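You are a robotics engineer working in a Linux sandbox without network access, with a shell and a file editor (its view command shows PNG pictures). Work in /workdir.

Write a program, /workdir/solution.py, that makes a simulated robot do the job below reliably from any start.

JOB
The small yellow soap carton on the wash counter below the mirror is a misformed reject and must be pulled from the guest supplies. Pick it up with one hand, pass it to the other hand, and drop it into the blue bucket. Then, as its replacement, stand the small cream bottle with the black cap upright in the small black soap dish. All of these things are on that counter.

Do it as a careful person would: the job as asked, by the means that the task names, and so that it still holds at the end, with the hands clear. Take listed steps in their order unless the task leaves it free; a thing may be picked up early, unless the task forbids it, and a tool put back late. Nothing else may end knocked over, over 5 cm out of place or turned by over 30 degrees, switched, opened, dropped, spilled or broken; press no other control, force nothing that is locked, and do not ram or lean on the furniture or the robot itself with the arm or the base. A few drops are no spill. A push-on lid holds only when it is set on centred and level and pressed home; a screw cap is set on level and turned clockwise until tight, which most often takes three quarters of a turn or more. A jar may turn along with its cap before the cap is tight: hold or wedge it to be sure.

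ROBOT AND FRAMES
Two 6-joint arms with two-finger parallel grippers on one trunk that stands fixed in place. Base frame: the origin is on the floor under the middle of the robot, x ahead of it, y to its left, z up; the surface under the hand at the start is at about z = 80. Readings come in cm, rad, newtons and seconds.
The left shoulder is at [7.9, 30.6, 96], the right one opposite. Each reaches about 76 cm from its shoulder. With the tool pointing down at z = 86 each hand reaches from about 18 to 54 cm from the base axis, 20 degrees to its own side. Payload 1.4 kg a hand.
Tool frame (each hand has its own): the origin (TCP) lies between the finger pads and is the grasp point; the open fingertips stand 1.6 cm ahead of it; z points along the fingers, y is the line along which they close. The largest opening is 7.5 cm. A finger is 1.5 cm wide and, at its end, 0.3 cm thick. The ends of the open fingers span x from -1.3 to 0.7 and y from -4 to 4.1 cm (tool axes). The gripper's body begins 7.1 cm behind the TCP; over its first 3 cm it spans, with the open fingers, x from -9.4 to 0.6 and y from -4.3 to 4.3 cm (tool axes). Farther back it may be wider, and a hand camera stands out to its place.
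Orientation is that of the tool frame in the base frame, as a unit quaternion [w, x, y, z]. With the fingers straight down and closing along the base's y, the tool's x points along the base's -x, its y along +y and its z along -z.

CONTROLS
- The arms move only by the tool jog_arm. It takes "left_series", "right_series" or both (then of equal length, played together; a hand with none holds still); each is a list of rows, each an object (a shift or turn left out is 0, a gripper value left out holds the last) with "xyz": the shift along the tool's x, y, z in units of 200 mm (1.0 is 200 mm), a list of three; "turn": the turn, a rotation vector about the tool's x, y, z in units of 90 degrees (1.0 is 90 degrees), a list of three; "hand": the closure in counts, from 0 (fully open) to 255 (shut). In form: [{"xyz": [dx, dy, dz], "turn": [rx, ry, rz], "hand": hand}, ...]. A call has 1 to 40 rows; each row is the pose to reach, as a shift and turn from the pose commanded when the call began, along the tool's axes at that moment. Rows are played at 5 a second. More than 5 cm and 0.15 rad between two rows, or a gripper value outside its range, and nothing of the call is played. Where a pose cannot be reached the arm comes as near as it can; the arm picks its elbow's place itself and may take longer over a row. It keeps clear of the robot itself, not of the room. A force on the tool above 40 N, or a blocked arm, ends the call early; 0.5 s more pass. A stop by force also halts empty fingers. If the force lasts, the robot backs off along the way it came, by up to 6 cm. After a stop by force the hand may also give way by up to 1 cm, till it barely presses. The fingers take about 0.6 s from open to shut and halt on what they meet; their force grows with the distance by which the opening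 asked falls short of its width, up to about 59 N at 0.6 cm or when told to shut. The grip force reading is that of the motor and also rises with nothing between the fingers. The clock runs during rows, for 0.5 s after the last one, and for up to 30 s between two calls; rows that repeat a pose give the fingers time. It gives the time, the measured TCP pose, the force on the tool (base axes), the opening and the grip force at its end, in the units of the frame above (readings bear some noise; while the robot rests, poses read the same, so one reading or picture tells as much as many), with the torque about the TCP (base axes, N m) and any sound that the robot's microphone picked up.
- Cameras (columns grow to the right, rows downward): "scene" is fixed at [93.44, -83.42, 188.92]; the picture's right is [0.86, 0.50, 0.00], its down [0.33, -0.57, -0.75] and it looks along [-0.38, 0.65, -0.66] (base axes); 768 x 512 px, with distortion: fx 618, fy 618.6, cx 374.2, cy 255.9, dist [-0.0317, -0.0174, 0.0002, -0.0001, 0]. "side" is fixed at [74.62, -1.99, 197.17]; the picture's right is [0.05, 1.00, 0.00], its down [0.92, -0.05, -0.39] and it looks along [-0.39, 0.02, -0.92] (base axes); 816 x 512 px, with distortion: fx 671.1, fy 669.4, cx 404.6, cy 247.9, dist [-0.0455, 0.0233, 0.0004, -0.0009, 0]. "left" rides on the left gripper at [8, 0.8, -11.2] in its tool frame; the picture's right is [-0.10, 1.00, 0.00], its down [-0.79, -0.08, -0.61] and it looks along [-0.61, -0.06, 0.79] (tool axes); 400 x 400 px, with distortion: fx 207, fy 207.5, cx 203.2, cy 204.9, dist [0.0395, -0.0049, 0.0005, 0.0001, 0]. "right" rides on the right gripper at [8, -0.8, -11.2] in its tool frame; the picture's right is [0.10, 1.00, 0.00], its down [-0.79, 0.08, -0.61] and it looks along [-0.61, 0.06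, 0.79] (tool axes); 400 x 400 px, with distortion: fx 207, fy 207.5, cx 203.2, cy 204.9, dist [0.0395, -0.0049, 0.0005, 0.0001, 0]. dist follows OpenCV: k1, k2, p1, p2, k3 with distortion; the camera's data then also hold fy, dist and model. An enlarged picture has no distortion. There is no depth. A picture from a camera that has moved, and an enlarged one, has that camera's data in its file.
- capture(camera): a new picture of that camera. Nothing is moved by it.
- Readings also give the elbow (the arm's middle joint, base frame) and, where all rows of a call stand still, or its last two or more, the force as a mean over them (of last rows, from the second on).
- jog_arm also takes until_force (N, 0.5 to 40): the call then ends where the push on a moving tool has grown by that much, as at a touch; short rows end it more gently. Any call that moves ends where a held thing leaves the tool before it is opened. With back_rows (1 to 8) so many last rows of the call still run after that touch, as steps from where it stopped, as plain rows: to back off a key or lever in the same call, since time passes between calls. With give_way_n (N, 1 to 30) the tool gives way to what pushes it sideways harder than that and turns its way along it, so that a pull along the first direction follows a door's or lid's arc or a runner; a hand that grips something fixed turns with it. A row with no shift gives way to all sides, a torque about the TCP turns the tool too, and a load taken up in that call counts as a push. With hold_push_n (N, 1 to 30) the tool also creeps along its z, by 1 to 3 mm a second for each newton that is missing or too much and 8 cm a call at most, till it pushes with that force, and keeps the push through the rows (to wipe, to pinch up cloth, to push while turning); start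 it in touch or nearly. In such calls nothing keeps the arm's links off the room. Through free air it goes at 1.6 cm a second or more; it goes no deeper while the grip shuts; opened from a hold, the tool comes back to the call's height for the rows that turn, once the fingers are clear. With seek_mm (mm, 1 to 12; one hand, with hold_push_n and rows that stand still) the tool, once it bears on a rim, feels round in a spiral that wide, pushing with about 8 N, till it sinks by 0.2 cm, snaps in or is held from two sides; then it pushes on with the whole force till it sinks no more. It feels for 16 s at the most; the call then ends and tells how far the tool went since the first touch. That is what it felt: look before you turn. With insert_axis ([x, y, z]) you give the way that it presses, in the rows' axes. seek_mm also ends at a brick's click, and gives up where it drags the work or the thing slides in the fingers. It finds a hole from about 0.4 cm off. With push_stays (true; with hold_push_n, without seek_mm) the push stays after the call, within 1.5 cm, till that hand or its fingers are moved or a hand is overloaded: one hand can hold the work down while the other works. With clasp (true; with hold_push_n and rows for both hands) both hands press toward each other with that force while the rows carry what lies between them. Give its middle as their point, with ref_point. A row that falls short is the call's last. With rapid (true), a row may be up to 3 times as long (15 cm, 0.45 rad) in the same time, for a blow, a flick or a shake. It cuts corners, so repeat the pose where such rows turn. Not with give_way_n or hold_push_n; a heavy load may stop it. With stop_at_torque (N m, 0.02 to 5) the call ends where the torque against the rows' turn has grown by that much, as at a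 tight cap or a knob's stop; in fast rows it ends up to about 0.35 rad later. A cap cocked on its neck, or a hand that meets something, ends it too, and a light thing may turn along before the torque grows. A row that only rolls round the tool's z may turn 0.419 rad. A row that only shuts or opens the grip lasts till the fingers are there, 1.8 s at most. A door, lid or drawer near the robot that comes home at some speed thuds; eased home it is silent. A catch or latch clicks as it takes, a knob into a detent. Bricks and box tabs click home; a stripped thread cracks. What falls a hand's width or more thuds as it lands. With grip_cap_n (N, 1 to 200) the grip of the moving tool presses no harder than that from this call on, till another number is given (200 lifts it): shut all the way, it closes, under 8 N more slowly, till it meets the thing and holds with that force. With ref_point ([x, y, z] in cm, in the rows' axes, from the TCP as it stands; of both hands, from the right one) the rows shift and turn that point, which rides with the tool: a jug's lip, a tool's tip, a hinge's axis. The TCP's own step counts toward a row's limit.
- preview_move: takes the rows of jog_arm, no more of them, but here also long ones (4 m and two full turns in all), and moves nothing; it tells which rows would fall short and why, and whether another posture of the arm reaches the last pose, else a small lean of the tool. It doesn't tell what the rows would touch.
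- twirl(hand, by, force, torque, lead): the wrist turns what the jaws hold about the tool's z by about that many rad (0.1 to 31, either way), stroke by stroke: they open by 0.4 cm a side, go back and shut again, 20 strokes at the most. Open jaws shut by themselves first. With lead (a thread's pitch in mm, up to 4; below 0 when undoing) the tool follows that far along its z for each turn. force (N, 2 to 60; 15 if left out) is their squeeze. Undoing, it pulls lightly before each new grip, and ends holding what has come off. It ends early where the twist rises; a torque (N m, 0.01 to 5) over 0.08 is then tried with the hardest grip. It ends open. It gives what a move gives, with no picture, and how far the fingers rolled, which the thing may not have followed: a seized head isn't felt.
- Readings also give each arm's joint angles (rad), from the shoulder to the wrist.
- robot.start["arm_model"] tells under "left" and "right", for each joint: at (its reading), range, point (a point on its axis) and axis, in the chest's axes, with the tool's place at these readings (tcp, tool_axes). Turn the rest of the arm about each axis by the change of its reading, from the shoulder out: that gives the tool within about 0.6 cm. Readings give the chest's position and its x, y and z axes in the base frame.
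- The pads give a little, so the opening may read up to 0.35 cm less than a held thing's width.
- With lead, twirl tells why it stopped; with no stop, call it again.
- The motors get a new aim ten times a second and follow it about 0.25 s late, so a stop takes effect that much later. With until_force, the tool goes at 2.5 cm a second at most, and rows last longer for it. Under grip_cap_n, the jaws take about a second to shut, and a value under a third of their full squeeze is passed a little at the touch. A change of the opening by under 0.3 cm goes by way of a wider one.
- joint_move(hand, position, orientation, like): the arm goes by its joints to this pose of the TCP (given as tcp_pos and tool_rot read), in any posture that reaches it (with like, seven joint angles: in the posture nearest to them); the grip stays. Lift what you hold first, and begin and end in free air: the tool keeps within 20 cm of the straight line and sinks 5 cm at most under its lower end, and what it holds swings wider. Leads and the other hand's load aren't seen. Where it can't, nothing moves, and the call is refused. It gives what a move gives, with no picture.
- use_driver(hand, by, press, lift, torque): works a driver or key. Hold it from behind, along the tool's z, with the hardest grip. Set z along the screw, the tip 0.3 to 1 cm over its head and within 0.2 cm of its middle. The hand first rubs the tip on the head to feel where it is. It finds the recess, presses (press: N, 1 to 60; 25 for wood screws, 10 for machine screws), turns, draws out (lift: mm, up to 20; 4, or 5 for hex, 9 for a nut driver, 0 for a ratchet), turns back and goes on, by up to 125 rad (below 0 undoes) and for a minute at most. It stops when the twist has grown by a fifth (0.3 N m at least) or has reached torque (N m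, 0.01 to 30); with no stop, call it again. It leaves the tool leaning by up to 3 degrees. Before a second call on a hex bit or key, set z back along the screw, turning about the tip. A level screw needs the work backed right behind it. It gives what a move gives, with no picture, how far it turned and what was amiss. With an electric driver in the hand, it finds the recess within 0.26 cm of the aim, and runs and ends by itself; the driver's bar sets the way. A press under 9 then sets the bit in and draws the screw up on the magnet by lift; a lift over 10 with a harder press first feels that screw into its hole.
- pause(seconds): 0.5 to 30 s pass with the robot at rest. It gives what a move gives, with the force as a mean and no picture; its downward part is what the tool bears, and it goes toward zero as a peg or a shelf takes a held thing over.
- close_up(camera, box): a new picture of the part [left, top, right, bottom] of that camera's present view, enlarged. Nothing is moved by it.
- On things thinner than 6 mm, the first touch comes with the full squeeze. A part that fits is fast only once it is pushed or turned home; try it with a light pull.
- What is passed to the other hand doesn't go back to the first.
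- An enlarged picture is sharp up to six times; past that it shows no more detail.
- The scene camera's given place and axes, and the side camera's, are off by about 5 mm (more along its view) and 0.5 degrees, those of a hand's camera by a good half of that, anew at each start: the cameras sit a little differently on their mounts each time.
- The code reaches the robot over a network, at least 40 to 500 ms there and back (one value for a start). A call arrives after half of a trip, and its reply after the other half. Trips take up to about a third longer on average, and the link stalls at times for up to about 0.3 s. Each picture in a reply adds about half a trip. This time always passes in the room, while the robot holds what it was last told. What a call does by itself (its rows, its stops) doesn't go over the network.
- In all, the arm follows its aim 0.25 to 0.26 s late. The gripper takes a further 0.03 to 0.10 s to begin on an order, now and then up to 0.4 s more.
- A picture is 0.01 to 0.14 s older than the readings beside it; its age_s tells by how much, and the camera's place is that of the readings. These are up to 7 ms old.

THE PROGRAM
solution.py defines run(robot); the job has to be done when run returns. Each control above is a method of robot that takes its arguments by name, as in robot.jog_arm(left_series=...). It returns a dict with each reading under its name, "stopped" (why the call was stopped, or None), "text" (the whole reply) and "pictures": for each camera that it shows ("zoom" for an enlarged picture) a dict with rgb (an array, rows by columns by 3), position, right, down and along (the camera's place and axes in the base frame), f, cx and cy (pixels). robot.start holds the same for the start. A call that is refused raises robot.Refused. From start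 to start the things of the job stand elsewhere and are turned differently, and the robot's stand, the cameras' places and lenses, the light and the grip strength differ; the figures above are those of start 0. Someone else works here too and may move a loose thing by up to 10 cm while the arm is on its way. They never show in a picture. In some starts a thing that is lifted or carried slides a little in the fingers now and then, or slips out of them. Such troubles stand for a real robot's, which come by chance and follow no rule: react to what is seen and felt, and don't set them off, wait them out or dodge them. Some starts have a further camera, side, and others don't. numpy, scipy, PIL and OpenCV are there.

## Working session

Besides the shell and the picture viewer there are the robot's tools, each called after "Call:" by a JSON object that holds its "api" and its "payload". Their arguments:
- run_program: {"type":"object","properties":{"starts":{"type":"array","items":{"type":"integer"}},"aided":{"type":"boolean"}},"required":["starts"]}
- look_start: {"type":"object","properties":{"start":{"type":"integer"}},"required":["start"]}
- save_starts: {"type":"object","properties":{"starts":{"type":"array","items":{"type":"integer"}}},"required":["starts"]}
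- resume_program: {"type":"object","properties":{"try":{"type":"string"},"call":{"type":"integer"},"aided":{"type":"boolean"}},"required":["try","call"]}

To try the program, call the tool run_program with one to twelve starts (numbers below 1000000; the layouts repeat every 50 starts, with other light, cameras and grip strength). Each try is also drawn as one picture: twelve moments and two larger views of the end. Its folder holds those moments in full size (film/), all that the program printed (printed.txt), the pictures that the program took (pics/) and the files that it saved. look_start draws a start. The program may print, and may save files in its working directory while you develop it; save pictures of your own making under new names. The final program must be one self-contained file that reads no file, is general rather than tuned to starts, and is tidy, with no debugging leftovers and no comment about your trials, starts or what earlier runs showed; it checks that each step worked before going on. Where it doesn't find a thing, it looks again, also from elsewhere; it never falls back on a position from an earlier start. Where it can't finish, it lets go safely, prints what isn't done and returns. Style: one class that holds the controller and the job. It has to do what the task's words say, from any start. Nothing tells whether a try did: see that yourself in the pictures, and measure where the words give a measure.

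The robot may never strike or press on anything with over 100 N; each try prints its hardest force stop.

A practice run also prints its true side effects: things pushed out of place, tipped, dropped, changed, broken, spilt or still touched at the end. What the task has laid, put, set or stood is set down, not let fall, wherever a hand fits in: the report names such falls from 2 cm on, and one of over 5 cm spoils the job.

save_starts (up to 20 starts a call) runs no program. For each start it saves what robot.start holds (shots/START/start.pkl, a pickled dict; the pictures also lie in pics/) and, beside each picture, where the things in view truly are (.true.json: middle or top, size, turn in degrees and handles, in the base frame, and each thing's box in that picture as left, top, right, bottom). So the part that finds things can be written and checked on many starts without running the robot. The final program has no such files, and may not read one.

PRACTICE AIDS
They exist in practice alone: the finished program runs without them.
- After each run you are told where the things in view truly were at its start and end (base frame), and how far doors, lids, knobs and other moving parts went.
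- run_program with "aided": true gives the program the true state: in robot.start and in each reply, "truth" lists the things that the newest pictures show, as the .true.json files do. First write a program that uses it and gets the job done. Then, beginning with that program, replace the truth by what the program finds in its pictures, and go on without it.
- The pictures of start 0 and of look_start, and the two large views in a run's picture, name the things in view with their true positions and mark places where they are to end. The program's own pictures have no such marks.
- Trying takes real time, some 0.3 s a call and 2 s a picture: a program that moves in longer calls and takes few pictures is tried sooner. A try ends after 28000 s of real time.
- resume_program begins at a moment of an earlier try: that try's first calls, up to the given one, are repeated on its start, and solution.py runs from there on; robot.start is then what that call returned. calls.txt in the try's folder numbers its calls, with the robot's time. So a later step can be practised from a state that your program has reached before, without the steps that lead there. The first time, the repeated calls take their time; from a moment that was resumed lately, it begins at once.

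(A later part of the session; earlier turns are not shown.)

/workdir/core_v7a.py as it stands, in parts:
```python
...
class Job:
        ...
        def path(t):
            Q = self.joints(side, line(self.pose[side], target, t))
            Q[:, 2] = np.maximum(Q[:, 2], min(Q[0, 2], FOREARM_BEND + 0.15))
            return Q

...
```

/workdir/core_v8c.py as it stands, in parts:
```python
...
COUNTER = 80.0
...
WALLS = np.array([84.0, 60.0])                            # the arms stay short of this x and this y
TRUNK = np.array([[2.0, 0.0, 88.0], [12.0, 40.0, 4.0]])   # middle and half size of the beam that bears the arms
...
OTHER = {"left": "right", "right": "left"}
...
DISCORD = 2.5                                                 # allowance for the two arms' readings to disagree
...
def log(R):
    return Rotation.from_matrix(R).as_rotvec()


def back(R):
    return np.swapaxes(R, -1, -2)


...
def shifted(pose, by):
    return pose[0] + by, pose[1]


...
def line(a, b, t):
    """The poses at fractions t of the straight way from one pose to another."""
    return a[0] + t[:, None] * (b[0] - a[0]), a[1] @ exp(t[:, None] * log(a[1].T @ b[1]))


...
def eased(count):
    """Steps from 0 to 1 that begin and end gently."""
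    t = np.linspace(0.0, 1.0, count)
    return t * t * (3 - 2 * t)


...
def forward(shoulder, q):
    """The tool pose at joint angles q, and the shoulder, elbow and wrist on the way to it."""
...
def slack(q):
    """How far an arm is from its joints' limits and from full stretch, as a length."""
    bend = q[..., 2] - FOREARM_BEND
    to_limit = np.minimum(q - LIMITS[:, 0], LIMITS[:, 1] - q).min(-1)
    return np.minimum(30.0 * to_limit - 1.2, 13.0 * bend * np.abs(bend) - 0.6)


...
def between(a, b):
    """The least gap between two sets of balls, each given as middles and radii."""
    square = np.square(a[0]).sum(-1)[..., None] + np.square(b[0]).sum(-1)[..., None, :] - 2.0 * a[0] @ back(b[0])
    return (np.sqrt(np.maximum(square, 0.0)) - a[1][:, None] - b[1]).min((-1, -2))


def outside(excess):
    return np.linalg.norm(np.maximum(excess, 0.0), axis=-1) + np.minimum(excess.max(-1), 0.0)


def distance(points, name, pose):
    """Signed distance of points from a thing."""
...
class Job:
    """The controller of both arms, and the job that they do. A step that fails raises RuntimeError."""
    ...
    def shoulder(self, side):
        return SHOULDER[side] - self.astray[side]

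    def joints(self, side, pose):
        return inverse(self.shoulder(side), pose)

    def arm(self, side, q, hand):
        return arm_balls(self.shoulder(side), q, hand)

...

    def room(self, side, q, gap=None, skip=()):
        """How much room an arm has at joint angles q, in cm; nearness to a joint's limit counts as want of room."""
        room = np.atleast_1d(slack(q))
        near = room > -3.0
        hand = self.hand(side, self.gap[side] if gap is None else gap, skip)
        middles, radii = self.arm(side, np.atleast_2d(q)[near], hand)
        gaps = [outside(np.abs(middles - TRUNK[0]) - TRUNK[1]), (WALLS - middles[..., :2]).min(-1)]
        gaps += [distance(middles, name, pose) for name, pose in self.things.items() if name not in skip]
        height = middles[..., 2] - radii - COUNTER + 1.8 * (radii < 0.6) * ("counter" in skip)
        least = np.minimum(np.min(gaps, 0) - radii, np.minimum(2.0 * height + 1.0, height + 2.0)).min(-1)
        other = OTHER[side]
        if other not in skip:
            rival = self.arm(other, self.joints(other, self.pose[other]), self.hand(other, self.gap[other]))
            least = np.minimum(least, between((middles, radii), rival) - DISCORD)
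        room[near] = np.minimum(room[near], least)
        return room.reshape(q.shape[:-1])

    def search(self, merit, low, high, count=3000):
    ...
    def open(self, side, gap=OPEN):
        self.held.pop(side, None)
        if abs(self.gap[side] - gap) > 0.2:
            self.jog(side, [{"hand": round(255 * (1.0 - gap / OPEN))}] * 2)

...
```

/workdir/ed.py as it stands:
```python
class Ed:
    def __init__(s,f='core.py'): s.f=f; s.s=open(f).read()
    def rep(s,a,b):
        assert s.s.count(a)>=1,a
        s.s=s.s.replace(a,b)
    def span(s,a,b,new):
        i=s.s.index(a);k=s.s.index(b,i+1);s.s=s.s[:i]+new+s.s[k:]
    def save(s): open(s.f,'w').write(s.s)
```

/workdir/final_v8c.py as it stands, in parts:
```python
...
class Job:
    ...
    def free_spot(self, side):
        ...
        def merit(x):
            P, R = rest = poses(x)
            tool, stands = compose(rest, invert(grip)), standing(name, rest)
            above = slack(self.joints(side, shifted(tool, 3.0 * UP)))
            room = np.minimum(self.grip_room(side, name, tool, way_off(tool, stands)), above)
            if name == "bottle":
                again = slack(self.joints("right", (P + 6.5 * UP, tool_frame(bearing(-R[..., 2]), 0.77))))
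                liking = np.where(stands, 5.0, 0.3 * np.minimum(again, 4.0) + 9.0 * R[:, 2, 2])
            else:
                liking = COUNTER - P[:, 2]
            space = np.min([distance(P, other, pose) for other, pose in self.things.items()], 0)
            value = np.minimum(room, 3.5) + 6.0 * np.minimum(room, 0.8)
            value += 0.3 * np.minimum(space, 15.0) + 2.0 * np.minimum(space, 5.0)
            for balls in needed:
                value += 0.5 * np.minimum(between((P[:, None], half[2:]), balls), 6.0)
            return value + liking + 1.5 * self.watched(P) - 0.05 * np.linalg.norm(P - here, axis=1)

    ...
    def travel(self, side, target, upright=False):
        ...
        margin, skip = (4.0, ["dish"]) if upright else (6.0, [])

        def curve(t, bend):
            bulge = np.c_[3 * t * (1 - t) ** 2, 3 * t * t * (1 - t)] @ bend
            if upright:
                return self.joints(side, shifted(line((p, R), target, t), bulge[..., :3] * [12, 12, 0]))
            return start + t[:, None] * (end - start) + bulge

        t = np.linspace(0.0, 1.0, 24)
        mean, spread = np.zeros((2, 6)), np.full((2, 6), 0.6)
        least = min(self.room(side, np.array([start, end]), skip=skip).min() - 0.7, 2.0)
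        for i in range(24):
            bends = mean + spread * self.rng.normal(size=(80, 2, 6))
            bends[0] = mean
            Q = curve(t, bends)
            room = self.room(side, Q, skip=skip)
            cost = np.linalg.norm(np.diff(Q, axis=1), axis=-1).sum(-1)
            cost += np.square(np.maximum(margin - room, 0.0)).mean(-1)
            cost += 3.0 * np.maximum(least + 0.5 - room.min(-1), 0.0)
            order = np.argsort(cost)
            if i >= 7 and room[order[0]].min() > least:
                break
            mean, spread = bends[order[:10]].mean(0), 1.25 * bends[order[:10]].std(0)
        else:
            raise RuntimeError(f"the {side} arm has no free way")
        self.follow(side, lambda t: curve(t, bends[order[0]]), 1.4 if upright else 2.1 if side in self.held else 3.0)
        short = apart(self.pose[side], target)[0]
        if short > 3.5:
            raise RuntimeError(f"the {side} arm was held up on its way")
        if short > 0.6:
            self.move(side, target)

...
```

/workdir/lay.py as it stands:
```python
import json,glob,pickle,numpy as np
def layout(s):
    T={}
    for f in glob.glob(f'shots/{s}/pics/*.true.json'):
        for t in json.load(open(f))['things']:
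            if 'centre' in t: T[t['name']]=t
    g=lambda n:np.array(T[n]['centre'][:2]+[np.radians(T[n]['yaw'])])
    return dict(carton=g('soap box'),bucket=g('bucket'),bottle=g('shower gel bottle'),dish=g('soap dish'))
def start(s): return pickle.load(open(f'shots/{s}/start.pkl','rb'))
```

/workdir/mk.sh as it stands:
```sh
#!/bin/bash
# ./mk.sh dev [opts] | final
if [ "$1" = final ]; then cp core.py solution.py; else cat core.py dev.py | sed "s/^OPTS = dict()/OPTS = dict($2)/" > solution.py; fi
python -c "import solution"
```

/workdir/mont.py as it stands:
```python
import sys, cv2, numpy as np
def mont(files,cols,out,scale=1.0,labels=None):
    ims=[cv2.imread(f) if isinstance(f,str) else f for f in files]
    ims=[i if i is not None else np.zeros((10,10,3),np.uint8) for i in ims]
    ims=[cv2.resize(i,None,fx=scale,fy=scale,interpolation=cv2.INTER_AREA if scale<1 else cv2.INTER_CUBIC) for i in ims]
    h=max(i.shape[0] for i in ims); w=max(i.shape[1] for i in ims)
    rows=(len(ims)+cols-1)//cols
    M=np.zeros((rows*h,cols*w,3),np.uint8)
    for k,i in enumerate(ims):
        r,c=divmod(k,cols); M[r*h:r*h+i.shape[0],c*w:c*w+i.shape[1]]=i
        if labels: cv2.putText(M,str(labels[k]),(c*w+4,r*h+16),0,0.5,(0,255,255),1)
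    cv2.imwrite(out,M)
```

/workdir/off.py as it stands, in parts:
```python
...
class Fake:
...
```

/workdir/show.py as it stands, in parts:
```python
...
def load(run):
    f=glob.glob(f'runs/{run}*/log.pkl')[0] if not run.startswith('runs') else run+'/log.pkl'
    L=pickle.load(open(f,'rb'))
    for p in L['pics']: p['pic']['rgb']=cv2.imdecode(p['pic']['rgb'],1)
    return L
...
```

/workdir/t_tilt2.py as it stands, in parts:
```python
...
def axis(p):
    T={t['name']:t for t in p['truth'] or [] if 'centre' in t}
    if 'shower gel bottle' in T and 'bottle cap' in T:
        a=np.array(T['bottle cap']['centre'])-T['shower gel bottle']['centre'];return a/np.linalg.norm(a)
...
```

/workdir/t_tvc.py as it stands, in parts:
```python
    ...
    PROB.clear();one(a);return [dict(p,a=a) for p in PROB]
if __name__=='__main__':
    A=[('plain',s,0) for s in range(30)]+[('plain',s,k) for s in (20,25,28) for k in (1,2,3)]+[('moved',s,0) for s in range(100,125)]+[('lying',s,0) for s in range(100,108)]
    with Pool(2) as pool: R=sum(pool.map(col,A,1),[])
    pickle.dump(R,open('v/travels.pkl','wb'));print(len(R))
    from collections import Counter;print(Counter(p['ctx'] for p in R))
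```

```bash
cd /workdir && export OMP_NUM_THREADS=1 OPENBLAS_NUM_THREADS=1 MALLOC_TRIM_THRESHOLD_=1000000000 MALLOC_MMAP_THRESHOLD_=1000000000; cat > /tmp/e.py <<'EOF'
from ed import *
e=Ed('core.py')
e.rep('''    def room(self, side, q, gap=None, skip=()):
        """How much room an arm has at joint angles q, in cm; nearness to a joint's limit counts as want of room."""
        room = np.atleast_1d(slack(q))
        near = room > -3.0
        hand = self.hand(side, self.gap[side] if gap is None else gap, skip)
        middles, radii = self.arm(side, np.atleast_2d(q)[near], hand)
        gaps = [outside(np.abs(middles - TRUNK[0]) - TRUNK[1]), (WALLS - middles[..., :2]).min(-1)]
        gaps += [distance(middles, name, pose) for name, pose in self.things.items() if name not in skip]
        height = middles[..., 2] - radii - COUNTER + 1.8 * (radii < 0.6) * ("counter" in skip)
        least = np.minimum(np.min(gaps, 0) - radii, np.minimum(2.0 * height + 1.0, height + 2.0)).min(-1)
        other = OTHER[side]
        if other not in skip:
            rival = self.arm(other, self.joints(other, self.pose[other]), self.hand(other, self.gap[other]))
            least = np.minimum(least, between((middles, radii), rival) - DISCORD)
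        room[near] = np.minimum(room[near], least)
        return room.reshape(q.shape[:-1])
''','''    def clearances(self, side, q, gap=None, skip=()):
        """How far an arm at joint angles q is from each obstacle, and from its joints' limits, along a last axis."""
        middles, radii = self.arm(side, q, self.hand(side, self.gap[side] if gap is None else gap, skip))
        gaps = [outside(np.abs(middles - TRUNK[0]) - TRUNK[1]), (WALLS - middles[..., :2]).min(-1)]
        gaps += [distance(middles, name, pose) for name, pose in self.things.items() if name not in skip]
        height = (middles[..., 2] - radii - COUNTER + 1.8 * (radii < 0.6) * ("counter" in skip)).min(-1)
        gaps = [*(np.array(gaps) - radii).min(-1), np.minimum(2.0 * height + 1.0, height + 2.0), slack(q)]
        other = OTHER[side]
        if other not in skip:
            rival = self.arm(other, self.joints(other, self.pose[other]), self.hand(other, self.gap[other]))
            gaps.append(between((middles, radii), rival) - DISCORD)
        return np.stack(gaps, -1)

    def room(self, side, q, gap=None, skip=()):
        """The least of an arm's clearances."""
        room = np.atleast_1d(slack(q))
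        near = room > -3.0
        room[near] = self.clearances(side, np.atleast_2d(q)[near], gap, skip).min(-1)
        return room.reshape(q.shape[:-1])
''')
e.save()
EOF
PYTHONPATH=. python /tmp/e.py
cat > t_tv.py <<'EOF'
"""travel benchmark: python t_tv.py variant [step]"""
from off import *
import core_v8c
from multiprocessing import Pool
P=pickle.load(open('v/travels.pkl','rb'));ST=start(0)
class B(Job):
    def follow(s,side,path,pace):
        for count in range(6,300):
            Q=path(eased(count));(P,R),_=forward(s.shoulder(side),Q)
            steps=np.linalg.norm(np.diff(P,axis=0),axis=1),27.0*np.linalg.norm(log(back(R[:-1])@R[1:]),axis=1)
            if np.max(steps)<pace: break
        s.cpu=time.process_time()-s.cpu
        skip=['dish']*s.up
        C=s.clearances(side,path(eased(150)),skip=skip);names=['trunk','walls']+[n for n in s.things if n not in skip]+['counter','slack','arm']
        s.out=dict(rows=count,way=steps[0].sum(),turn=steps[1].sum()/27,cpu=s.cpu,low=dict(zip(names,C.min(0))),ends=dict(zip(names,C[[0,-1]].min(0))))
        s.pose[side]=P[-1],R[-1]
import variants
def one(i):
    p=P[i];j=B(Fake(ST));j.rng=np.random.default_rng(i)
    for k in('pose','gap','held','things','astray'): setattr(j,k,dict(p[k]))
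    j.up=p['upright'];j.cpu=time.process_time();j.out=None
    f=core_v8c.Job.travel if sys.argv[1]=='old' else Job.travel if sys.argv[1]=='core' else eval('variants.'+sys.argv[1])
    try: f(j,p['side'],p['target'],p['upright'])
    except RuntimeError as e: return dict(i=i,fail=str(e))
    return dict(j.out,i=i)
def report(R):
    ok=[r for r in R if 'fail' not in r]
    print(sys.argv[1],'n',len(R),'fail',[(r['i'],P[r['i']]['ctx']) for r in R if 'fail' in r],*['%s %.1f/%.1f'%(k,np.mean([r[k] for r in ok]),np.max([r[k] for r in ok])) for k in('rows','way','turn','cpu')])
    for n in ('bottle','carton','dish','bucket','counter','arm','trunk','slack'):
        x=np.array([[r['low'][n],r['ends'][n]] for r in ok if n in r['low']]);d=np.minimum(x[:,1],4)-x[:,0]
        print('  %-8s low'%n,np.percentile(x[:,0],[0,1,5,25]).round(1),'loss',np.percentile(d,[100,99,95]).round(1),'n<2.5&loss>.5:',int(((x[:,0]<2.5)&(d>.5)).sum()))
if __name__=='__main__':
    with Pool(2) as pool: R=pool.map(one,range(0,len(P),int(sys.argv[2])),4)
    pickle.dump(R,open('v/tv_last.pkl','wb'));report(R)
EOF
cat > variants.py <<'EOF'
from core import *
def make(w=0.3,n=24,pop=80,it0=7,scales=True,cap=2.0,pen=3.0,sp=0.6):
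    def travel(self, side, target, upright=False):
        p, R = self.pose[side]
        start, end = self.joints(side, (p, R)), self.joints(side, target)
        margin, skip = (4.0, ["dish"]) if upright else (6.0, [])

        def curve(t, bend):
            bulge = np.c_[3 * t * (1 - t) ** 2, 3 * t * t * (1 - t)] @ bend
            if upright:
                return self.joints(side, shifted(line((p, R), target, t), bulge[..., :3] * [12, 12, 0]))
            return start + t[:, None] * (end - start) + bulge

        best, mean, spread = np.zeros((2, 6)), np.zeros((2, 6)), np.full((2, 6), sp)
        least = np.minimum(self.clearances(side, np.array([start, end]), skip=skip).min(0) - 0.7, cap)
        for i in range(24):
            bends = mean + spread * self.rng.normal(size=(pop, 2, 6)) * (self.rng.uniform(0.2, 1.3, (pop, 1, 1)) if scales else 1)
            bends[:2] = mean, best
            Q = curve(eased(n), bends)
            gaps = self.clearances(side, Q, skip=skip)
            crowding = w * np.square(np.maximum(margin - gaps, 0.0)).sum(-1)
            cost = (np.linalg.norm(np.diff(Q, axis=1), axis=-1) * (1.0 + 0.5 * (crowding[:, 1:] + crowding[:, :-1]))).sum(-1)
            cost += pen * np.maximum(least + 0.5 - gaps.min(1), 0.0).sum(-1)
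            order = np.argsort(cost)
            best, room = bends[order[0]], gaps[order[0]].min(0)
            if i >= it0 and (room > least).all():
                break
            mean, spread = bends[order[:10]].mean(0), (1.6 if scales else 1.25) * bends[order[:10]].std(0)
        if room.min() < least.min():
            raise RuntimeError(f"the {side} arm has no free way")
        self.follow(side, lambda t: curve(t, best), 1.4 if upright else 2.1 if side in self.held else 3.0)
    return travel
EOF
time python t_tv.py old 2; time python t_tv.py "make()" 2
```

```text
Still running in the background as job /tmp/bash_jobs.1000/cab944a62732 (pid 13786).multiprocessing.pool.RemoteTraceback: 
"""
Traceback (most recent call last):
  File "/workdir/t_tv.py", line 23, in one
    try: f(j,p['side'],p['target'],p['upright'])
         ~^^^^^^^^^^^^^^^^^^^^^^^^^^^^^^^^^^^^^^
  File "/workdir/core_v8c.py", line 1054, in travel
    self.follow(side, lambda t: curve(t, bends[order[0]]), 1.4 if upright else 2.1 if side in self.held else 3.0)
    ~~~~~~~~~~~^^^^^^^^^^^^^^^^^^^^^^^^^^^^^^^^^^^^^^^^^^^^^^^^^^^^^^^^^^^^^^^^^^^^^^^^^^^^^^^^^^^^^^^^^^^^^^^^^^
  File "/workdir/t_tv.py", line 13, in follow
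    skip=['dish']*s.up
         ~~~~~~~~^~~~~
TypeError: can't multiply sequence by non-int of type 'numpy.bool'
"""

The above exception was the direct cause of the following exception:

Traceback (most recent call last):
  File "/workdir/t_tv.py", line 33, in <module>
    with Pool(2) as pool: R=pool.map(one,range(0,len(P),int(sys.argv[2])),4)
                            ~~~~~~~~^^^^^^^^^^^^^^^^^^^^^^^^^^^^^^^^^^^^^^^^
TypeError: can't multiply sequence by non-int of type 'numpy.bool'

real	5m51.934s
user	11m29.499s
sys	0m1.154s
```

```bash
cd /workdir; J=/tmp/bash_jobs.1000/cab944a62732; cat $J/rc 2>/dev/null; cat $J/stdout; tail -5 $J/stderr; ps aux | grep t_tv | grep -v grep | head; cmp solution.py final_v8c.py && echo "solution = final v8c"; diff core.py core_v8c.py | head -50
```

```text
1
TypeError: can't multiply sequence by non-int of type 'numpy.bool'

real	5m13.415s
user	10m17.443s
sys	0m0.495s
solution = final v8c
741,743c741,746
<     def clearances(self, side, q, gap=None, skip=()):
<         """How far an arm at joint angles q is from each obstacle, and from its joints' limits, along a last axis."""
<         middles, radii = self.arm(side, q, self.hand(side, self.gap[side] if gap is None else gap, skip))
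---
>     def room(self, side, q, gap=None, skip=()):
>         """How much room an arm has at joint angles q, in cm; nearness to a joint's limit counts as want of room."""
>         room = np.atleast_1d(slack(q))
>         near = room > -3.0
>         hand = self.hand(side, self.gap[side] if gap is None else gap, skip)
>         middles, radii = self.arm(side, np.atleast_2d(q)[near], hand)
746,747c749,750
<         height = (middles[..., 2] - radii - COUNTER + 1.8 * (radii < 0.6) * ("counter" in skip)).min(-1)
<         gaps = [*(np.array(gaps) - radii).min(-1), np.minimum(2.0 * height + 1.0, height + 2.0), slack(q)]
---
>         height = middles[..., 2] - radii - COUNTER + 1.8 * (radii < 0.6) * ("counter" in skip)
>         least = np.minimum(np.min(gaps, 0) - radii, np.minimum(2.0 * height + 1.0, height + 2.0)).min(-1)
751,758c754,755
<             gaps.append(between((middles, radii), rival) - DISCORD)
<         return np.stack(gaps, -1)
< 
<     def room(self, side, q, gap=None, skip=()):
<         """The least of an arm's clearances."""
<         room = np.atleast_1d(slack(q))
<         near = room > -3.0
<         room[near] = self.clearances(side, np.atleast_2d(q)[near], gap, skip).min(-1)
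---
>             least = np.minimum(least, between((middles, radii), rival) - DISCORD)
>         room[near] = np.minimum(room[near], least)
```

```bash
cd /workdir && export OMP_NUM_THREADS=1 OPENBLAS_NUM_THREADS=1 MALLOC_TRIM_THRESHOLD_=1000000000 MALLOC_MMAP_THRESHOLD_=1000000000; sed -i "s/j.up=p\['upright'\]/j.up=bool(p['upright'])/; s/R=pool.map(one,range(0,len(P),int(sys.argv\[2\])),4)/R=pool.map(one,[i for i in range(len(P)) if i%int(sys.argv[2])==0 or 'set_down' in P[i]['ctx']],2)/" t_tv.py; time python t_tv.py old 5; time python t_tv.py "make()" 5
```

```text
old n 196 fail [] rows 26.8/125.0 way 34.7/177.4 turn 0.9/5.0 cpu 1.8/2.6
  bottle   low [2.3 2.6 3.7 6.1] loss [0.9 0.8 0. ] n<2.5&loss>.5: 1
  carton   low [2.3 2.9 4.4 5.3] loss [ 1.2  0.9 -0.4] n<2.5&loss>.5: 1
  dish     low [4.3 4.3 4.5 6.7] loss [-0.3 -0.3 -0.5] n<2.5&loss>.5: 0
  bucket   low [0.6 1.4 2.7 4.6] loss [0.7 0.  0. ] n<2.5&loss>.5: 0
  counter  low [4.3 4.6 4.7 5.7] loss [-0.3 -0.6 -0.7] n<2.5&loss>.5: 0
  arm      low [-0.2  1.5  2.  31.6] loss [2.8 1.1 0. ] n<2.5&loss>.5: 2
  trunk    low [4.2 4.8 5.9 8.2] loss [-0.2 -0.8 -1.9] n<2.5&loss>.5: 0
  slack    low [0.  1.3 2.2 4.5] loss [0. 0. 0.] n<2.5&loss>.5: 0
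make() n 196 fail [] rows 23.6/70.0 way 29.6/105.2 turn 0.8/3.4 cpu 1.8/2.4
  bottle   low [2.3 2.8 4.  6. ] loss [0.6 0.4 0. ] n<2.5&loss>.5: 0
  carton   low [2.4 2.8 4.5 5.3] loss [ 1.1  0.9 -0.5] n<2.5&loss>.5: 1
  dish     low [4.3 4.3 4.5 6.5] loss [-0.3 -0.3 -0.5] n<2.5&loss>.5: 0
  bucket   low [0.6 1.4 2.7 4.7] loss [0. 0. 0.] n<2.5&loss>.5: 0
  counter  low [4.3 4.6 4.7 5.7] loss [-0.3 -0.6 -0.7] n<2.5&loss>.5: 0
  arm      low [ 1.5  1.7  2.1 31.6] loss [0. 0. 0.] n<2.5&loss>.5: 0
  trunk    low [4.2 4.8 5.9 8.1] loss [-0.2 -0.8 -1.9] n<2.5&loss>.5: 0
  slack    low [0.  1.3 2.2 4.5] loss [0. 0. 0.] n<2.5&loss>.5: 0
real	3m13.610s
user	5m54.025s
sys	0m0.974s

real	3m10.585s
user	5m50.696s
sys	0m0.475s
```

```bash
cd /workdir && export OMP_NUM_THREADS=1 OPENBLAS_NUM_THREADS=1 MALLOC_TRIM_THRESHOLD_=1000000000 MALLOC_MMAP_THRESHOLD_=1000000000; cat > /tmp/e.py <<'EOF'
from ed import *
e=Ed('core.py')
e.rep('''        t = np.linspace(0.0, 1.0, 24)
        mean, spread = np.zeros((2, 6)), np.full((2, 6), 0.6)
        least = min(self.room(side, np.array([start, end]), skip=skip).min() - 0.7, 2.0)
        for i in range(24):
            bends = mean + spread * self.rng.normal(size=(80, 2, 6))
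            bends[0] = mean
            Q = curve(t, bends)
            room = self.room(side, Q, skip=skip)
            cost = np.linalg.norm(np.diff(Q, axis=1), axis=-1).sum(-1)
            cost += np.square(np.maximum(margin - room, 0.0)).mean(-1)
            cost += 3.0 * np.maximum(least + 0.5 - room.min(-1), 0.0)
            order = np.argsort(cost)
            if i >= 7 and room[order[0]].min() > least:
                break
            mean, spread = bends[order[:10]].mean(0), 1.25 * bends[order[:10]].std(0)
        else:
            raise RuntimeError(f"the {side} arm has no free way")
        self.follow(side, lambda t: curve(t, bends[order[0]]), 1.4 if upright else 2.1 if side in self.held else 3.0)
''','''        best, mean, spread = np.zeros((2, 6)), np.zeros((2, 6)), np.full((2, 6), 0.6)
        least = np.minimum(self.clearances(side, np.array([start, end]), skip=skip).min(0) - 0.7, 2.5)
        for i in range(24):
            bends = mean + spread * self.rng.normal(size=(80, 2, 6)) * self.rng.uniform(0.2, 1.3, (80, 1, 1))
            bends[:2] = mean, best
            Q = curve(eased(24), bends)
            gaps = self.clearances(side, Q, skip=skip)
            toll = 0.5 + 0.15 * np.square(np.maximum(margin - gaps, 0.0)).sum(-1)
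            cost = (np.linalg.norm(np.diff(Q, axis=1), axis=-1) * (toll[:, 1:] + toll[:, :-1])).sum(-1)
            order = np.argsort(cost + 3.0 * np.maximum(least + 0.5 - gaps.min(1), 0.0).sum(-1))
            best, room = bends[order[0]], gaps[order[0]].min(0)
            if i >= 7 and (room > least).all():
                break
            mean, spread = bends[order[:10]].mean(0), 1.6 * bends[order[:10]].std(0)
        if room.min() < min(least.min(), 2.0):
            raise RuntimeError(f"the {side} arm has no free way")
        self.follow(side, lambda t: curve(t, best), 1.4 if upright else 2.1 if side in self.held else 3.0)
''')
e.rep('''                liking = COUNTER - P[:, 2]
''','''                liking = 2.0 * (COUNTER - P[:, 2])
''')
e.save()
EOF
PYTHONPATH=. python /tmp/e.py; python t_170b.py 20 | sed 's/np.int64//g'; python t_170b.py 6 own | sed 's/np.int64//g'; time python t_tv.py core 4
```

```text
0 rows 50 way 16 turn 2.2 slack 0.2 bottle 3.8@((0), (73)) start 3.8 zmax 91 
1 rows 56 way 19 turn 2.3 slack 0.2 bottle 3.7@((4), (73)) start 3.8 zmax 91 
2 rows 48 way 17 turn 2.2 slack 0.2 bottle 3.8@((0), (73)) start 3.8 zmax 91 
3 rows 50 way 18 turn 2.2 slack 0.2 bottle 3.7@((6), (73)) start 3.8 zmax 90 
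4 rows 50 way 18 turn 2.2 slack 0.2 bottle 3.7@((5), (73)) start 3.8 zmax 92 
5 rows 49 way 18 turn 2.2 slack 0.2 bottle 3.8@((1), (73)) start 3.8 zmax 92 
6 rows 49 way 20 turn 2.2 slack 0.2 bottle 3.7@((6), (73)) start 3.8 zmax 92 
7 rows 45 way 20 turn 2.2 slack 0.2 bottle 3.8@((0), (73)) start 3.8 zmax 92 
8 rows 52 way 18 turn 2.2 slack 0.2 bottle 3.7@((6), (73)) start 3.8 zmax 91 
9 rows 59 way 27 turn 2.3 slack 0.2 bottle 3.3@((13), (73)) start 3.8 zmax 96 
10 rows 43 way 23 turn 2.2 slack 0.2 bottle 3.8@((1), (73)) start 3.8 zmax 94 
11 rows 50 way 21 turn 2.2 slack 0.2 bottle 3.8@((1), (73)) start 3.8 zmax 92 
12 rows 44 way 16 turn 2.2 slack 0.2 bottle 3.8@((0), (73)) start 3.8 zmax 89 
13 rows 53 way 19 turn 2.3 slack 0.2 bottle 3.7@((8), (73)) start 3.8 zmax 90 
14 rows 49 way 14 turn 2.2 slack 0.2 bottle 3.8@((0), (73)) start 3.8 zmax 89 
15 rows 61 way 15 turn 2.3 slack 0.2 bottle 3.6@((9), (73)) start 3.8 zmax 90 
16 rows 55 way 20 turn 2.3 slack 0.2 bottle 3.6@((7), (73)) start 3.8 zmax 93 
17 rows 54 way 16 turn 2.2 slack 0.2 bottle 3.8@((0), (73)) start 3.8 zmax 90 
18 rows 54 way 17 turn 2.2 slack 0.2 bottle 3.8@((0), (73)) start 3.8 zmax 91 
19 rows 55 way 20 turn 2.3 slack 0.2 bottle 3.7@((7), (73)) start 3.8 zmax 89 
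0 rows 26 way 29 turn 0.4 slack 0.2 bottle 3.4@((23), (73)) start 3.8 zmax 97 rest [55.61 -9.27 80.85] up 2
1 rows 21 way 19 turn 0.9 slack 0.2 bottle 3.8@((0), (73)) start 3.8 zmax 91 rest [55.61 -9.23 80.85] up 2
2 rows 24 way 30 turn 0.7 slack 0.2 bottle 3.2@((14), (73)) start 3.8 zmax 98 rest [55.61 -9.24 80.85] up 2
3 rows 21 way 16 turn 0.9 slack 0.2 bottle 3.8@((0), (73)) start 3.8 zmax 88 rest [55.58 -9.24 80.85] up 2
4 rows 18 way 21 turn 0.9 slack 0.2 bottle 3.8@((2), (73)) start 3.8 zmax 92 rest [55.61 -9.24 80.85] up 2
5 rows 26 way 19 turn 1.1 slack 0.2 bottle 3.8@((0), (73)) start 3.8 zmax 91 rest [55.6  -9.29 80.85] up 2
core n 238 fail [] rows 22.3/70.0 way 29.0/108.8 turn 0.8/3.8 cpu 1.7/2.3
  bottle   low [2.8 3.6 4.1 6. ] loss [ 0.4  0.1 -0.1] n<2.5&loss>.5: 0
  carton   low [3.  3.1 3.7 5.3] loss [0.7 0.6 0. ] n<2.5&loss>.5: 0
  dish     low [3.7 4.2 4.6 6.2] loss [ 0.  -0.2 -0.6] n<2.5&loss>.5: 0
  bucket   low [0.6 1.6 3.1 4.8] loss [0. 0. 0.] n<2.5&loss>.5: 0
  counter  low [4.6 4.6 4.8 5.8] loss [-0.6 -0.6 -0.8] n<2.5&loss>.5: 0
  arm      low [ 1.3  1.4  2.  33.6] loss [0. 0. 0.] n<2.5&loss>.5: 0
  trunk    low [4.6 5.  6.2 8.6] loss [-0.6 -1.  -2.2] n<2.5&loss>.5: 0
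  slack    low [0.7 1.3 2.7 4.5] loss [0. 0. 0.] n<2.5&loss>.5: 0
real	3m29.888s
user	6m47.975s
sys	0m0.562s
```

```bash
cd /workdir && export OMP_NUM_THREADS=1 OPENBLAS_NUM_THREADS=1 MALLOC_TRIM_THRESHOLD_=1000000000 MALLOC_MMAP_THRESHOLD_=1000000000; awk 'length>120' core.py | wc -l; cp core.py core_v9.py; time python mock2.py moved "list(range(100,130))+[20,25,28]" 1
```

```text
0
ok 32 of 33 time 20.1 moves 29 with hits 3
{'carton': [2.6, 3.4, 4.3], 'bottle': [-1.5, 1.0, 3.9], 'dish': [0.7, 0.8, 1.0], 'bucket': [-1.8, 0.9, 2.6], 'counter': [-0.2, 0.6, 1.2], 'arm': [2.4, 3.9, 4.7], 'slack': [1.7, 2.0, 4.4], 'fall': [2.0, 2.3, 2.4]}
[('mv Rc Lc in Rb', 15), ('Rc Lc in mv Rb', 8), ('Rc Lc in Rb mv', 5), ('mv Rb up Rc~ lay Rc Lc in Rb', 1), ('mv Rb up Rc Lc in Rb', 1), ('Rb up Rc~ lay Rc Lc in mv Rb', 1), ('Rb up mv Rc Lc in Rb', 1)]
Counter({'the right hand does not see the carton where it was': 10, 'the right hand does not see the bottle where it was': 2, 'the right hand cannot get at the carton': 1})
Counter({'counter:pick/set_down/set_down/release/release/withdraw': 1, 'counter:pick/set_down/set_down/release/release': 1, 'bottle:find/travel': 1, 'bucket:pick/hover/hover/travel': 1})
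FAIL 20 0 {'carton': [68.0, -5.0], 'bottle': [72.0, -13.0], 'dish': [52.0, -33.0], 'bucket': [57.0, 16.0], 'yaw': 153, 'edge': 45.0} mv ['the right hand cannot get at the carton']
HIT 101 0 mv Rb up Rc~ lay Rc Lc in Rb ['counter:pick/set_down/set_down/release/release:-0.0', 'counter:pick/set_down/set_down/release/release/withdraw:-0.2']
HIT 126 0 Rc Lc in mv Rb ['bottle:find/travel:-1.5']
HIT 20 0 mv ['bucket:pick/hover/hover/travel:-1.3', 'bucket:pick/hover/hover/travel:-1.3', 'bucket:pick/hover/hover/travel:-1.8']
real	5m33.095s
user	10m54.755s
sys	0m1.676s
```

```bash
cd /workdir && ./mk.sh final && cmp solution.py core_v9.py && echo ok
```

```text
ok
```

Call:
{"api": "run_program", "payload": {"starts": [220,270,320,225,228,230,140,141,142,143]}}

```text
start 220: the program ran to its end; ended at 256 s after 115 calls; force stops 0; side effects: none; picture: runs/041_start220/film.png
truly, at the start (base frame, cm): soap box middle [67.9, -5.3, 80.8], turned 153.0 degrees; bucket middle [57.0, 16.2, 93.2], turned 175.0 degrees; shower gel bottle middle [71.8, -12.7, 84.5], turned -155.0 degrees; soap dish top [52.2, -32.9, 80.5], turned 31.0 degrees; soap dish middle [52.2, -32.9, 80.8], turned 31.0 degrees; towel ring middle [41.0, -45.0, 67.0], turned to 0.0 degrees (shut 0.0, open 100.0); bucket handle middle [58.1, 29.4, 103.8], turned to 93.0 degrees (shut 93.0, open -93.0); bottle cap middle [71.8, -12.7, 88.6], turned -155.0 degrees
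truly, at the end (base frame, cm): soap box middle [58.7, 15.8, 82.5], turned 176.0 degrees; bucket middle [57.0, 16.2, 93.2], turned 175.0 degrees; shower gel bottle middle [52.6, -32.9, 85.0], turned -154.0 degrees; soap dish top [52.2, -32.9, 80.5], turned 31.0 degrees; bottle cap middle [52.6, -32.9, 89.1], turned -154.0 degrees; soap dish middle [52.2, -32.9, 80.8], turned 31.0 degrees; bucket handle middle [58.1, 29.4, 103.8], turned to 93.0 degrees (shut 93.0, open -93.0); towel ring middle [41.0, -45.0, 67.0], turned to 0.0 degrees (shut 0.0, open 100.0)
truly, parts that move: towel ring turns from 0 (shut) to 100 (open) degrees: 0 at the start, 0 to 0 on the way, 0 at the end; bucket handle turns from 93 (shut) to -93 (open) degrees: 93 at the start, 93 to 93 on the way, 93 at the end; basin stopper slides from 0 (shut) to 13 (open) mm: 13 at the start, 13 to 13 on the way, 13 at the end
Setback: the carton slipped out of the right hand

start 270: the program ran to its end; ended at 266 s after 114 calls; force stops 0; side effects: none; picture: runs/041_start270/film.png
truly, at the start (base frame, cm): soap box middle [67.9, -5.3, 80.8], turned 153.0 degrees; bucket middle [57.0, 16.2, 93.2], turned 175.0 degrees; shower gel bottle middle [71.8, -12.7, 84.5], turned -155.0 degrees; soap dish top [52.2, -32.9, 80.5], turned 31.0 degrees; soap dish middle [52.2, -32.9, 80.8], turned 31.0 degrees; towel ring middle [41.0, -45.0, 67.0], turned to 0.0 degrees (shut 0.0, open 100.0); bucket handle middle [58.1, 29.4, 103.8], turned to 93.0 degrees (shut 93.0, open -93.0); bottle cap middle [71.8, -12.7, 88.6], turned -155.0 degrees
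truly, at the end (base frame, cm): soap box middle [52.0, 17.6, 82.5], turned -23.0 degrees; bucket middle [57.0, 16.2, 93.2], turned 175.0 degrees; shower gel bottle middle [52.3, -33.1, 85.0], turned -153.0 degrees; soap dish top [52.2, -32.9, 80.5], turned 31.0 degrees; bottle cap middle [52.3, -33.1, 89.1], turned -153.0 degrees; soap dish middle [52.2, -32.9, 80.8], turned 31.0 degrees; bucket handle middle [58.1, 29.4, 103.8], turned to 93.0 degrees (shut 93.0, open -93.0); towel ring middle [41.0, -45.0, 67.0], turned to 0.0 degrees (shut 0.0, open 100.0)
truly, parts that move: towel ring turns from 0 (shut) to 100 (open) degrees: 0 at the start, 0 to 0 on the way, 0 at the end; bucket handle turns from 93 (shut) to -93 (open) degrees: 93 at the start, 93 to 93 on the way, 93 at the end; basin stopper slides from 0 (shut) to 13 (open) mm: 13 at the start, 13 to 13 on the way, 13 at the end

start 320: the program ran to its end; ended at 280 s after 122 calls; force stops 0; side effects: none; picture: runs/041_start320/film.png
truly, at the start (base frame, cm): soap box middle [67.9, -5.3, 80.8], turned 153.0 degrees; bucket middle [57.0, 16.2, 93.2], turned 175.0 degrees; shower gel bottle middle [71.8, -12.7, 84.5], turned -155.0 degrees; soap dish top [52.2, -32.9, 80.5], turned 31.0 degrees; soap dish middle [52.2, -32.9, 80.8], turned 31.0 degrees; towel ring middle [41.0, -45.0, 67.0], turned to 0.0 degrees (shut 0.0, open 100.0); bucket handle middle [58.1, 29.4, 103.8], turned to 93.0 degrees (shut 93.0, open -93.0); bottle cap middle [71.8, -12.7, 88.6], turned -155.0 degrees
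truly, at the end (base frame, cm): soap box middle [51.9, 17.8, 83.4], turned -141.0 degrees; bucket middle [57.0, 16.2, 93.2], turned 175.0 degrees; shower gel bottle middle [52.4, -33.0, 85.0], turned -153.0 degrees; soap dish top [52.2, -32.9, 80.5], turned 31.0 degrees; bottle cap middle [52.4, -33.0, 89.1], turned -153.0 degrees; soap dish middle [52.2, -32.9, 80.8], turned 31.0 degrees; bucket handle middle [58.1, 29.4, 103.8], turned to 93.0 degrees (shut 93.0, open -93.0); towel ring middle [41.0, -45.0, 67.0], turned to 0.0 degrees (shut 0.0, open 100.0)
truly, parts that move: towel ring turns from 0 (shut) to 100 (open) degrees: 0 at the start, 0 to 0 on the way, 0 at the end; bucket handle turns from 93 (shut) to -93 (open) degrees: 93 at the start, 93 to 93 on the way, 93 at the end; basin stopper slides from 0 (shut) to 13 (open) mm: 13 at the start, 13 to 13 on the way, 13 at the end; right cupboard door turns from 0 (shut) to 100 (open) degrees: 0 at the start, 0 to 0 on the way, 0 at the end

start 225: the program ran to its end; ended at 325 s after 140 calls; force stops 0; side effects: none; picture: runs/041_start225/film.png
truly, at the start (base frame, cm): soap box middle [59.5, -3.8, 80.8], turned -88.0 degrees; bucket middle [52.6, 21.3, 93.2], turned 174.0 degrees; shower gel bottle middle [48.5, -2.4, 84.5], turned 32.0 degrees; soap dish top [50.2, -20.0, 80.5], turned -159.0 degrees; soap dish middle [50.2, -20.0, 80.8], turned -159.0 degrees; bucket handle middle [54.0, 34.5, 103.8], turned to 93.0 degrees (shut 93.0, open -93.0); towel ring middle [36.0, -40.0, 67.0], turned to 0.0 degrees (shut 0.0, open 100.0); bottle cap middle [48.5, -2.4, 88.6], turned 32.0 degrees; squeegee middle [75.3, 56.8, 81.2], turned 90.0 degrees; top drawer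 middle [63.2, 50.2, 58.0], slid to 0.0 (shut 0.0, open 38.0); cleaning cloth middle [83.6, -34.5, 81.8], its own corners [[82.1, -26.4, 80.7], [83.5, -38.7, 81.4], [83.6, -33.8, 83.1], [83.0, -29.6, 80.9]], 35% lying open
truly, at the end (base frame, cm): soap box middle [55.7, 20.8, 82.5], turned 174.0 degrees; bucket middle [52.6, 21.3, 93.2], turned 174.0 degrees; shower gel bottle middle [50.2, -20.2, 85.0], turned 33.0 degrees; soap dish top [50.2, -20.0, 80.5], turned -159.0 degrees; bottle cap middle [50.2, -20.2, 89.1], turned 33.0 degrees; bucket handle middle [54.0, 34.5, 103.8], turned to 93.0 degrees (shut 93.0, open -93.0); soap dish middle [50.2, -20.0, 80.8], turned -159.0 degrees; towel ring middle [36.0, -40.0, 67.0], turned to 0.0 degrees (shut 0.0, open 100.0)
truly, parts that move: bucket handle turns from 93 (shut) to -93 (open) degrees: 93 at the start, 93 to 93 on the way, 93 at the end; towel ring turns from 0 (shut) to 100 (open) degrees: 0 at the start, 0 to 0 on the way, 0 at the end; top drawer slides from 0 (shut) to 380 (open) mm: 0 at the start, 0 to 0 on the way, 0 at the end; basin stopper slides from 0 (shut) to 13 (open) mm: 13 at the start, 13 to 13 on the way, 13 at the end
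Setback: the right hand does not see the carton where it was

start 228: the program ran to its end; ended at 213 s after 108 calls; force stops 0; side effects: none; picture: runs/041_start228/film.png
truly, at the start (base frame, cm): soap box middle [69.0, -13.3, 80.8], turned -158.0 degrees; bucket middle [56.5, 13.2, 93.2], turned -177.0 degrees; shower gel bottle middle [67.8, -6.0, 84.5], turned 91.0 degrees; soap dish top [55.6, -30.6, 80.5], turned -153.0 degrees; soap dish middle [55.6, -30.6, 80.8], turned -153.0 degrees; towel ring middle [41.0, -50.0, 67.0], turned to 0.0 degrees (shut 0.0, open 100.0); bucket handle middle [55.9, 26.5, 103.8], turned to 93.0 degrees (shut 93.0, open -93.0); bottle cap middle [67.8, -6.0, 88.6], turned 91.0 degrees
truly, at the end (base frame, cm): soap box middle [61.5, 15.8, 81.2], turned 155.0 degrees; bucket middle [56.5, 13.2, 93.2], turned -177.0 degrees; shower gel bottle middle [55.6, -31.1, 85.0], turned 91.0 degrees; soap dish top [55.6, -30.6, 80.5], turned -153.0 degrees; bottle cap middle [55.6, -31.1, 89.1], turned 91.0 degrees; soap dish middle [55.6, -30.6, 80.8], turned -153.0 degrees; bucket handle middle [55.9, 26.5, 103.8], turned to 93.0 degrees (shut 93.0, open -93.0); towel ring middle [41.0, -50.0, 67.0], turned to 0.0 degrees (shut 0.0, open 100.0)
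truly, parts that move: towel ring turns from 0 (shut) to 100 (open) degrees: 0 at the start, 0 to 0 on the way, 0 at the end; bucket handle turns from 93 (shut) to -93 (open) degrees: 93 at the start, 93 to 93 on the way, 93 at the end; basin stopper slides from 0 (shut) to 13 (open) mm: 13 at the start, 13 to 13 on the way, 13 at the end

start 230: the program ran to its end; ended at 314 s after 155 calls; force stops 0; side effects: none; picture: runs/041_start230/film.png
truly, at the start (base frame, cm): soap box middle [68.6, -12.6, 80.8], turned -151.0 degrees; bucket middle [63.2, 20.8, 93.2], turned 180.0 degrees; shower gel bottle middle [61.7, 0.6, 84.5], turned 48.0 degrees; soap dish top [63.1, -24.1, 80.5], turned -107.0 degrees; soap dish middle [63.1, -24.1, 80.8], turned -107.0 degrees; towel ring middle [41.0, -45.0, 67.0], turned to 0.0 degrees (shut 0.0, open 100.0); bucket handle middle [63.3, 34.1, 103.8], turned to 93.0 degrees (shut 93.0, open -93.0); bottle cap middle [61.7, 0.6, 88.6], turned 48.0 degrees
truly, at the end (base frame, cm): soap box middle [68.3, 19.1, 81.2], turned 173.0 degrees; bucket middle [63.2, 20.8, 93.2], turned 180.0 degrees; shower gel bottle middle [63.4, -24.5, 85.0], turned 48.0 degrees; soap dish top [63.1, -24.1, 80.5], turned -107.0 degrees; bottle cap middle [63.4, -24.5, 89.1], turned 48.0 degrees; bucket handle middle [63.3, 34.1, 103.8], turned to 93.0 degrees (shut 93.0, open -93.0); soap dish middle [63.1, -24.1, 80.8], turned -107.0 degrees; towel ring middle [41.0, -45.0, 67.0], turned to 0.0 degrees (shut 0.0, open 100.0)
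truly, parts that move: towel ring turns from 0 (shut) to 100 (open) degrees: 0 at the start, 0 to 0 on the way, 0 at the end; bucket handle turns from 93 (shut) to -93 (open) degrees: 93 at the start, 93 to 93 on the way, 93 at the end; basin stopper slides from 0 (shut) to 13 (open) mm: 13 at the start, 13 to 13 on the way, 13 at the end
Setback: the right hand does not see the carton where it was

start 140: the program ran to its end; ended at 207 s after 101 calls; force stops 0; side effects: none; picture: runs/041_start140/film.png
truly, at the start (base frame, cm): soap box middle [47.5, -6.5, 80.8], turned -42.0 degrees; bucket middle [57.6, 14.5, 93.2], turned 91.0 degrees; shower gel bottle middle [55.1, -7.5, 84.5], turned 145.0 degrees; soap dish top [49.3, -20.3, 80.5], turned 94.0 degrees; soap dish middle [49.3, -20.3, 80.8], turned 94.0 degrees; towel ring middle [36.0, -45.0, 67.0], turned to 0.0 degrees (shut 0.0, open 100.0); bottle cap middle [55.1, -7.5, 88.6], turned 145.0 degrees
truly, at the end (base frame, cm): soap box middle [53.3, 18.7, 81.2], turned 12.0 degrees; bucket middle [57.6, 14.5, 93.2], turned 91.0 degrees; shower gel bottle middle [49.5, -20.5, 85.0], turned 144.0 degrees; soap dish top [49.3, -20.3, 80.5], turned 94.0 degrees; bottle cap middle [49.5, -20.5, 89.1], turned 144.0 degrees; soap dish middle [49.3, -20.3, 80.8], turned 94.0 degrees; towel ring middle [36.0, -45.0, 67.0], turned to 0.0 degrees (shut 0.0, open 100.0)
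truly, parts that move: towel ring turns from 0 (shut) to 100 (open) degrees: 0 at the start, 0 to 0 on the way, 0 at the end; bucket handle turns from 93 (shut) to -93 (open) degrees: 93 at the start, 93 to 93 on the way, 93 at the end; right cupboard door turns from 0 (shut) to 100 (open) degrees: 0 at the start, 0 to 0 on the way, 0 at the end

start 141: the program ran to its end; ended at 282 s after 131 calls; force stops 0; side effects: none; picture: runs/041_start141/film.png
truly, at the start (base frame, cm): soap box middle [58.0, -10.5, 80.8], turned -137.0 degrees; bucket middle [60.8, 16.4, 93.2], turned -83.0 degrees; shower gel bottle middle [69.9, -7.0, 84.5], turned -104.0 degrees; soap dish top [58.0, -30.7, 80.5], turned 67.0 degrees; soap dish middle [58.0, -30.7, 80.8], turned 67.0 degrees; bucket handle middle [47.6, 14.7, 103.8], turned to 93.0 degrees (shut 93.0, open -93.0); towel ring middle [41.0, -50.0, 67.0], turned to 0.0 degrees (shut 0.0, open 100.0); bottle cap middle [69.9, -7.0, 88.6], turned -104.0 degrees
truly, at the end (base frame, cm): soap box middle [54.8, 18.7, 83.4], turned -12.0 degrees; bucket middle [60.8, 16.4, 93.2], turned -83.0 degrees; shower gel bottle middle [58.0, -30.9, 85.0], turned -104.0 degrees; soap dish top [58.0, -30.7, 80.5], turned 67.0 degrees; bottle cap middle [58.0, -30.9, 89.1], turned -104.0 degrees; bucket handle middle [47.6, 14.7, 103.8], turned to 93.0 degrees (shut 93.0, open -93.0); soap dish middle [58.0, -30.7, 80.8], turned 67.0 degrees; towel ring middle [41.0, -50.0, 67.0], turned to 0.0 degrees (shut 0.0, open 100.0)
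truly, parts that move: bucket handle turns from 93 (shut) to -93 (open) degrees: 93 at the start, 93 to 93 on the way, 93 at the end; towel ring turns from 0 (shut) to 100 (open) degrees: 0 at the start, 0 to 0 on the way, 0 at the end; basin stopper slides from 0 (shut) to 13 (open) mm: 13 at the start, 13 to 13 on the way, 13 at the end
Setback: the right hand does not see the carton where it was
Setback: the right hand does not see the bottle where it was

start 142: the program ran to its end; ended at 173 s after 90 calls; force stops 0; side effects: none; picture: runs/041_start142/film.png
truly, at the start (base frame, cm): soap box middle [55.1, -14.0, 80.8], turned -73.0 degrees; bucket middle [62.5, 16.1, 93.2], turned 178.0 degrees; shower gel bottle middle [58.6, -1.5, 84.5], turned -99.0 degrees; soap dish top [54.4, -26.7, 80.5], turned -156.0 degrees; soap dish middle [54.4, -26.7, 80.8], turned -156.0 degrees; towel ring middle [36.0, -50.0, 67.0], turned to 0.0 degrees (shut 0.0, open 100.0); bottle cap middle [58.6, -1.5, 88.6], turned -99.0 degrees; bucket handle middle [63.1, 29.4, 103.8], turned to 93.0 degrees (shut 93.0, open -93.0)
truly, at the end (base frame, cm): soap box middle [67.7, 14.6, 81.2], turned -124.0 degrees; bucket middle [62.5, 16.1, 93.2], turned 178.0 degrees; shower gel bottle middle [54.4, -26.7, 85.0], turned -96.0 degrees; soap dish top [54.4, -26.7, 80.5], turned -156.0 degrees; bottle cap middle [54.4, -26.7, 89.1], turned -96.0 degrees; soap dish middle [54.4, -26.7, 80.8], turned -156.0 degrees; bucket handle middle [63.1, 29.4, 103.8], turned to 93.0 degrees (shut 93.0, open -93.0); towel ring middle [36.0, -50.0, 67.0], turned to 0.0 degrees (shut 0.0, open 100.0)
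truly, parts that move: towel ring turns from 0 (shut) to 100 (open) degrees: 0 at the start, 0 to 0 on the way, 0 at the end; bucket handle turns from 93 (shut) to -93 (open) degrees: 93 at the start, 93 to 93 on the way, 93 at the end; right cupboard door turns from 0 (shut) to 100 (open) degrees: 0 at the start, 0 to 0 on the way, 0 at the end

start 143: the program ran to its end; ended at 180 s after 102 calls; force stops 0; side effects: none; picture: runs/041_start143/film.png
truly, at the start (base frame, cm): soap box middle [43.6, -17.2, 80.8], turned -132.0 degrees; bucket middle [53.3, 27.6, 93.2], turned -94.0 degrees; shower gel bottle middle [66.2, 4.7, 84.5], turned 56.0 degrees; soap dish top [58.2, -24.1, 80.5], turned 83.0 degrees; soap dish middle [58.2, -24.1, 80.8], turned 83.0 degrees; towel ring middle [36.0, -40.0, 67.0], turned to 0.0 degrees (shut 0.0, open 100.0); bucket handle middle [40.1, 28.5, 103.8], turned to 93.0 degrees (shut 93.0, open -93.0); bottle cap middle [66.2, 4.7, 88.6], turned 56.0 degrees; cleaning cloth middle [83.6, -34.5, 81.8], its own corners [[82.1, -26.4, 80.7], [83.5, -38.7, 81.4], [83.6, -33.8, 83.1], [83.0, -29.6, 80.9]], 35% lying open
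truly, at the end (base frame, cm): soap box middle [46.6, 27.0, 82.5], turned -7.0 degrees; bucket middle [53.3, 27.6, 93.2], turned -94.0 degrees; shower gel bottle middle [58.5, -24.0, 85.0], turned 56.0 degrees; soap dish top [58.2, -24.1, 80.5], turned 83.0 degrees; bucket handle middle [40.1, 28.5, 103.8], turned to 93.0 degrees (shut 93.0, open -93.0); bottle cap middle [58.5, -24.0, 89.1], turned 56.0 degrees; soap dish middle [58.2, -24.1, 80.8], turned 83.0 degrees; towel ring middle [36.0, -40.0, 67.0], turned to 0.0 degrees (shut 0.0, open 100.0)
truly, parts that move: towel ring turns from 0 (shut) to 100 (open) degrees: 0 at the start, 0 to 0 on the way, 0 at the end; bucket handle turns from 93 (shut) to -93 (open) degrees: 93 at the start, 93 to 93 on the way, 93 at the end; right cupboard door turns from 0 (shut) to 100 (open) degrees: 0 at the start, 0 to 0 on the way, 0 at the end; basin stopper slides from 0 (shut) to 13 (open) mm: 13 at the start, 13 to 13 on the way, 13 at the end
```

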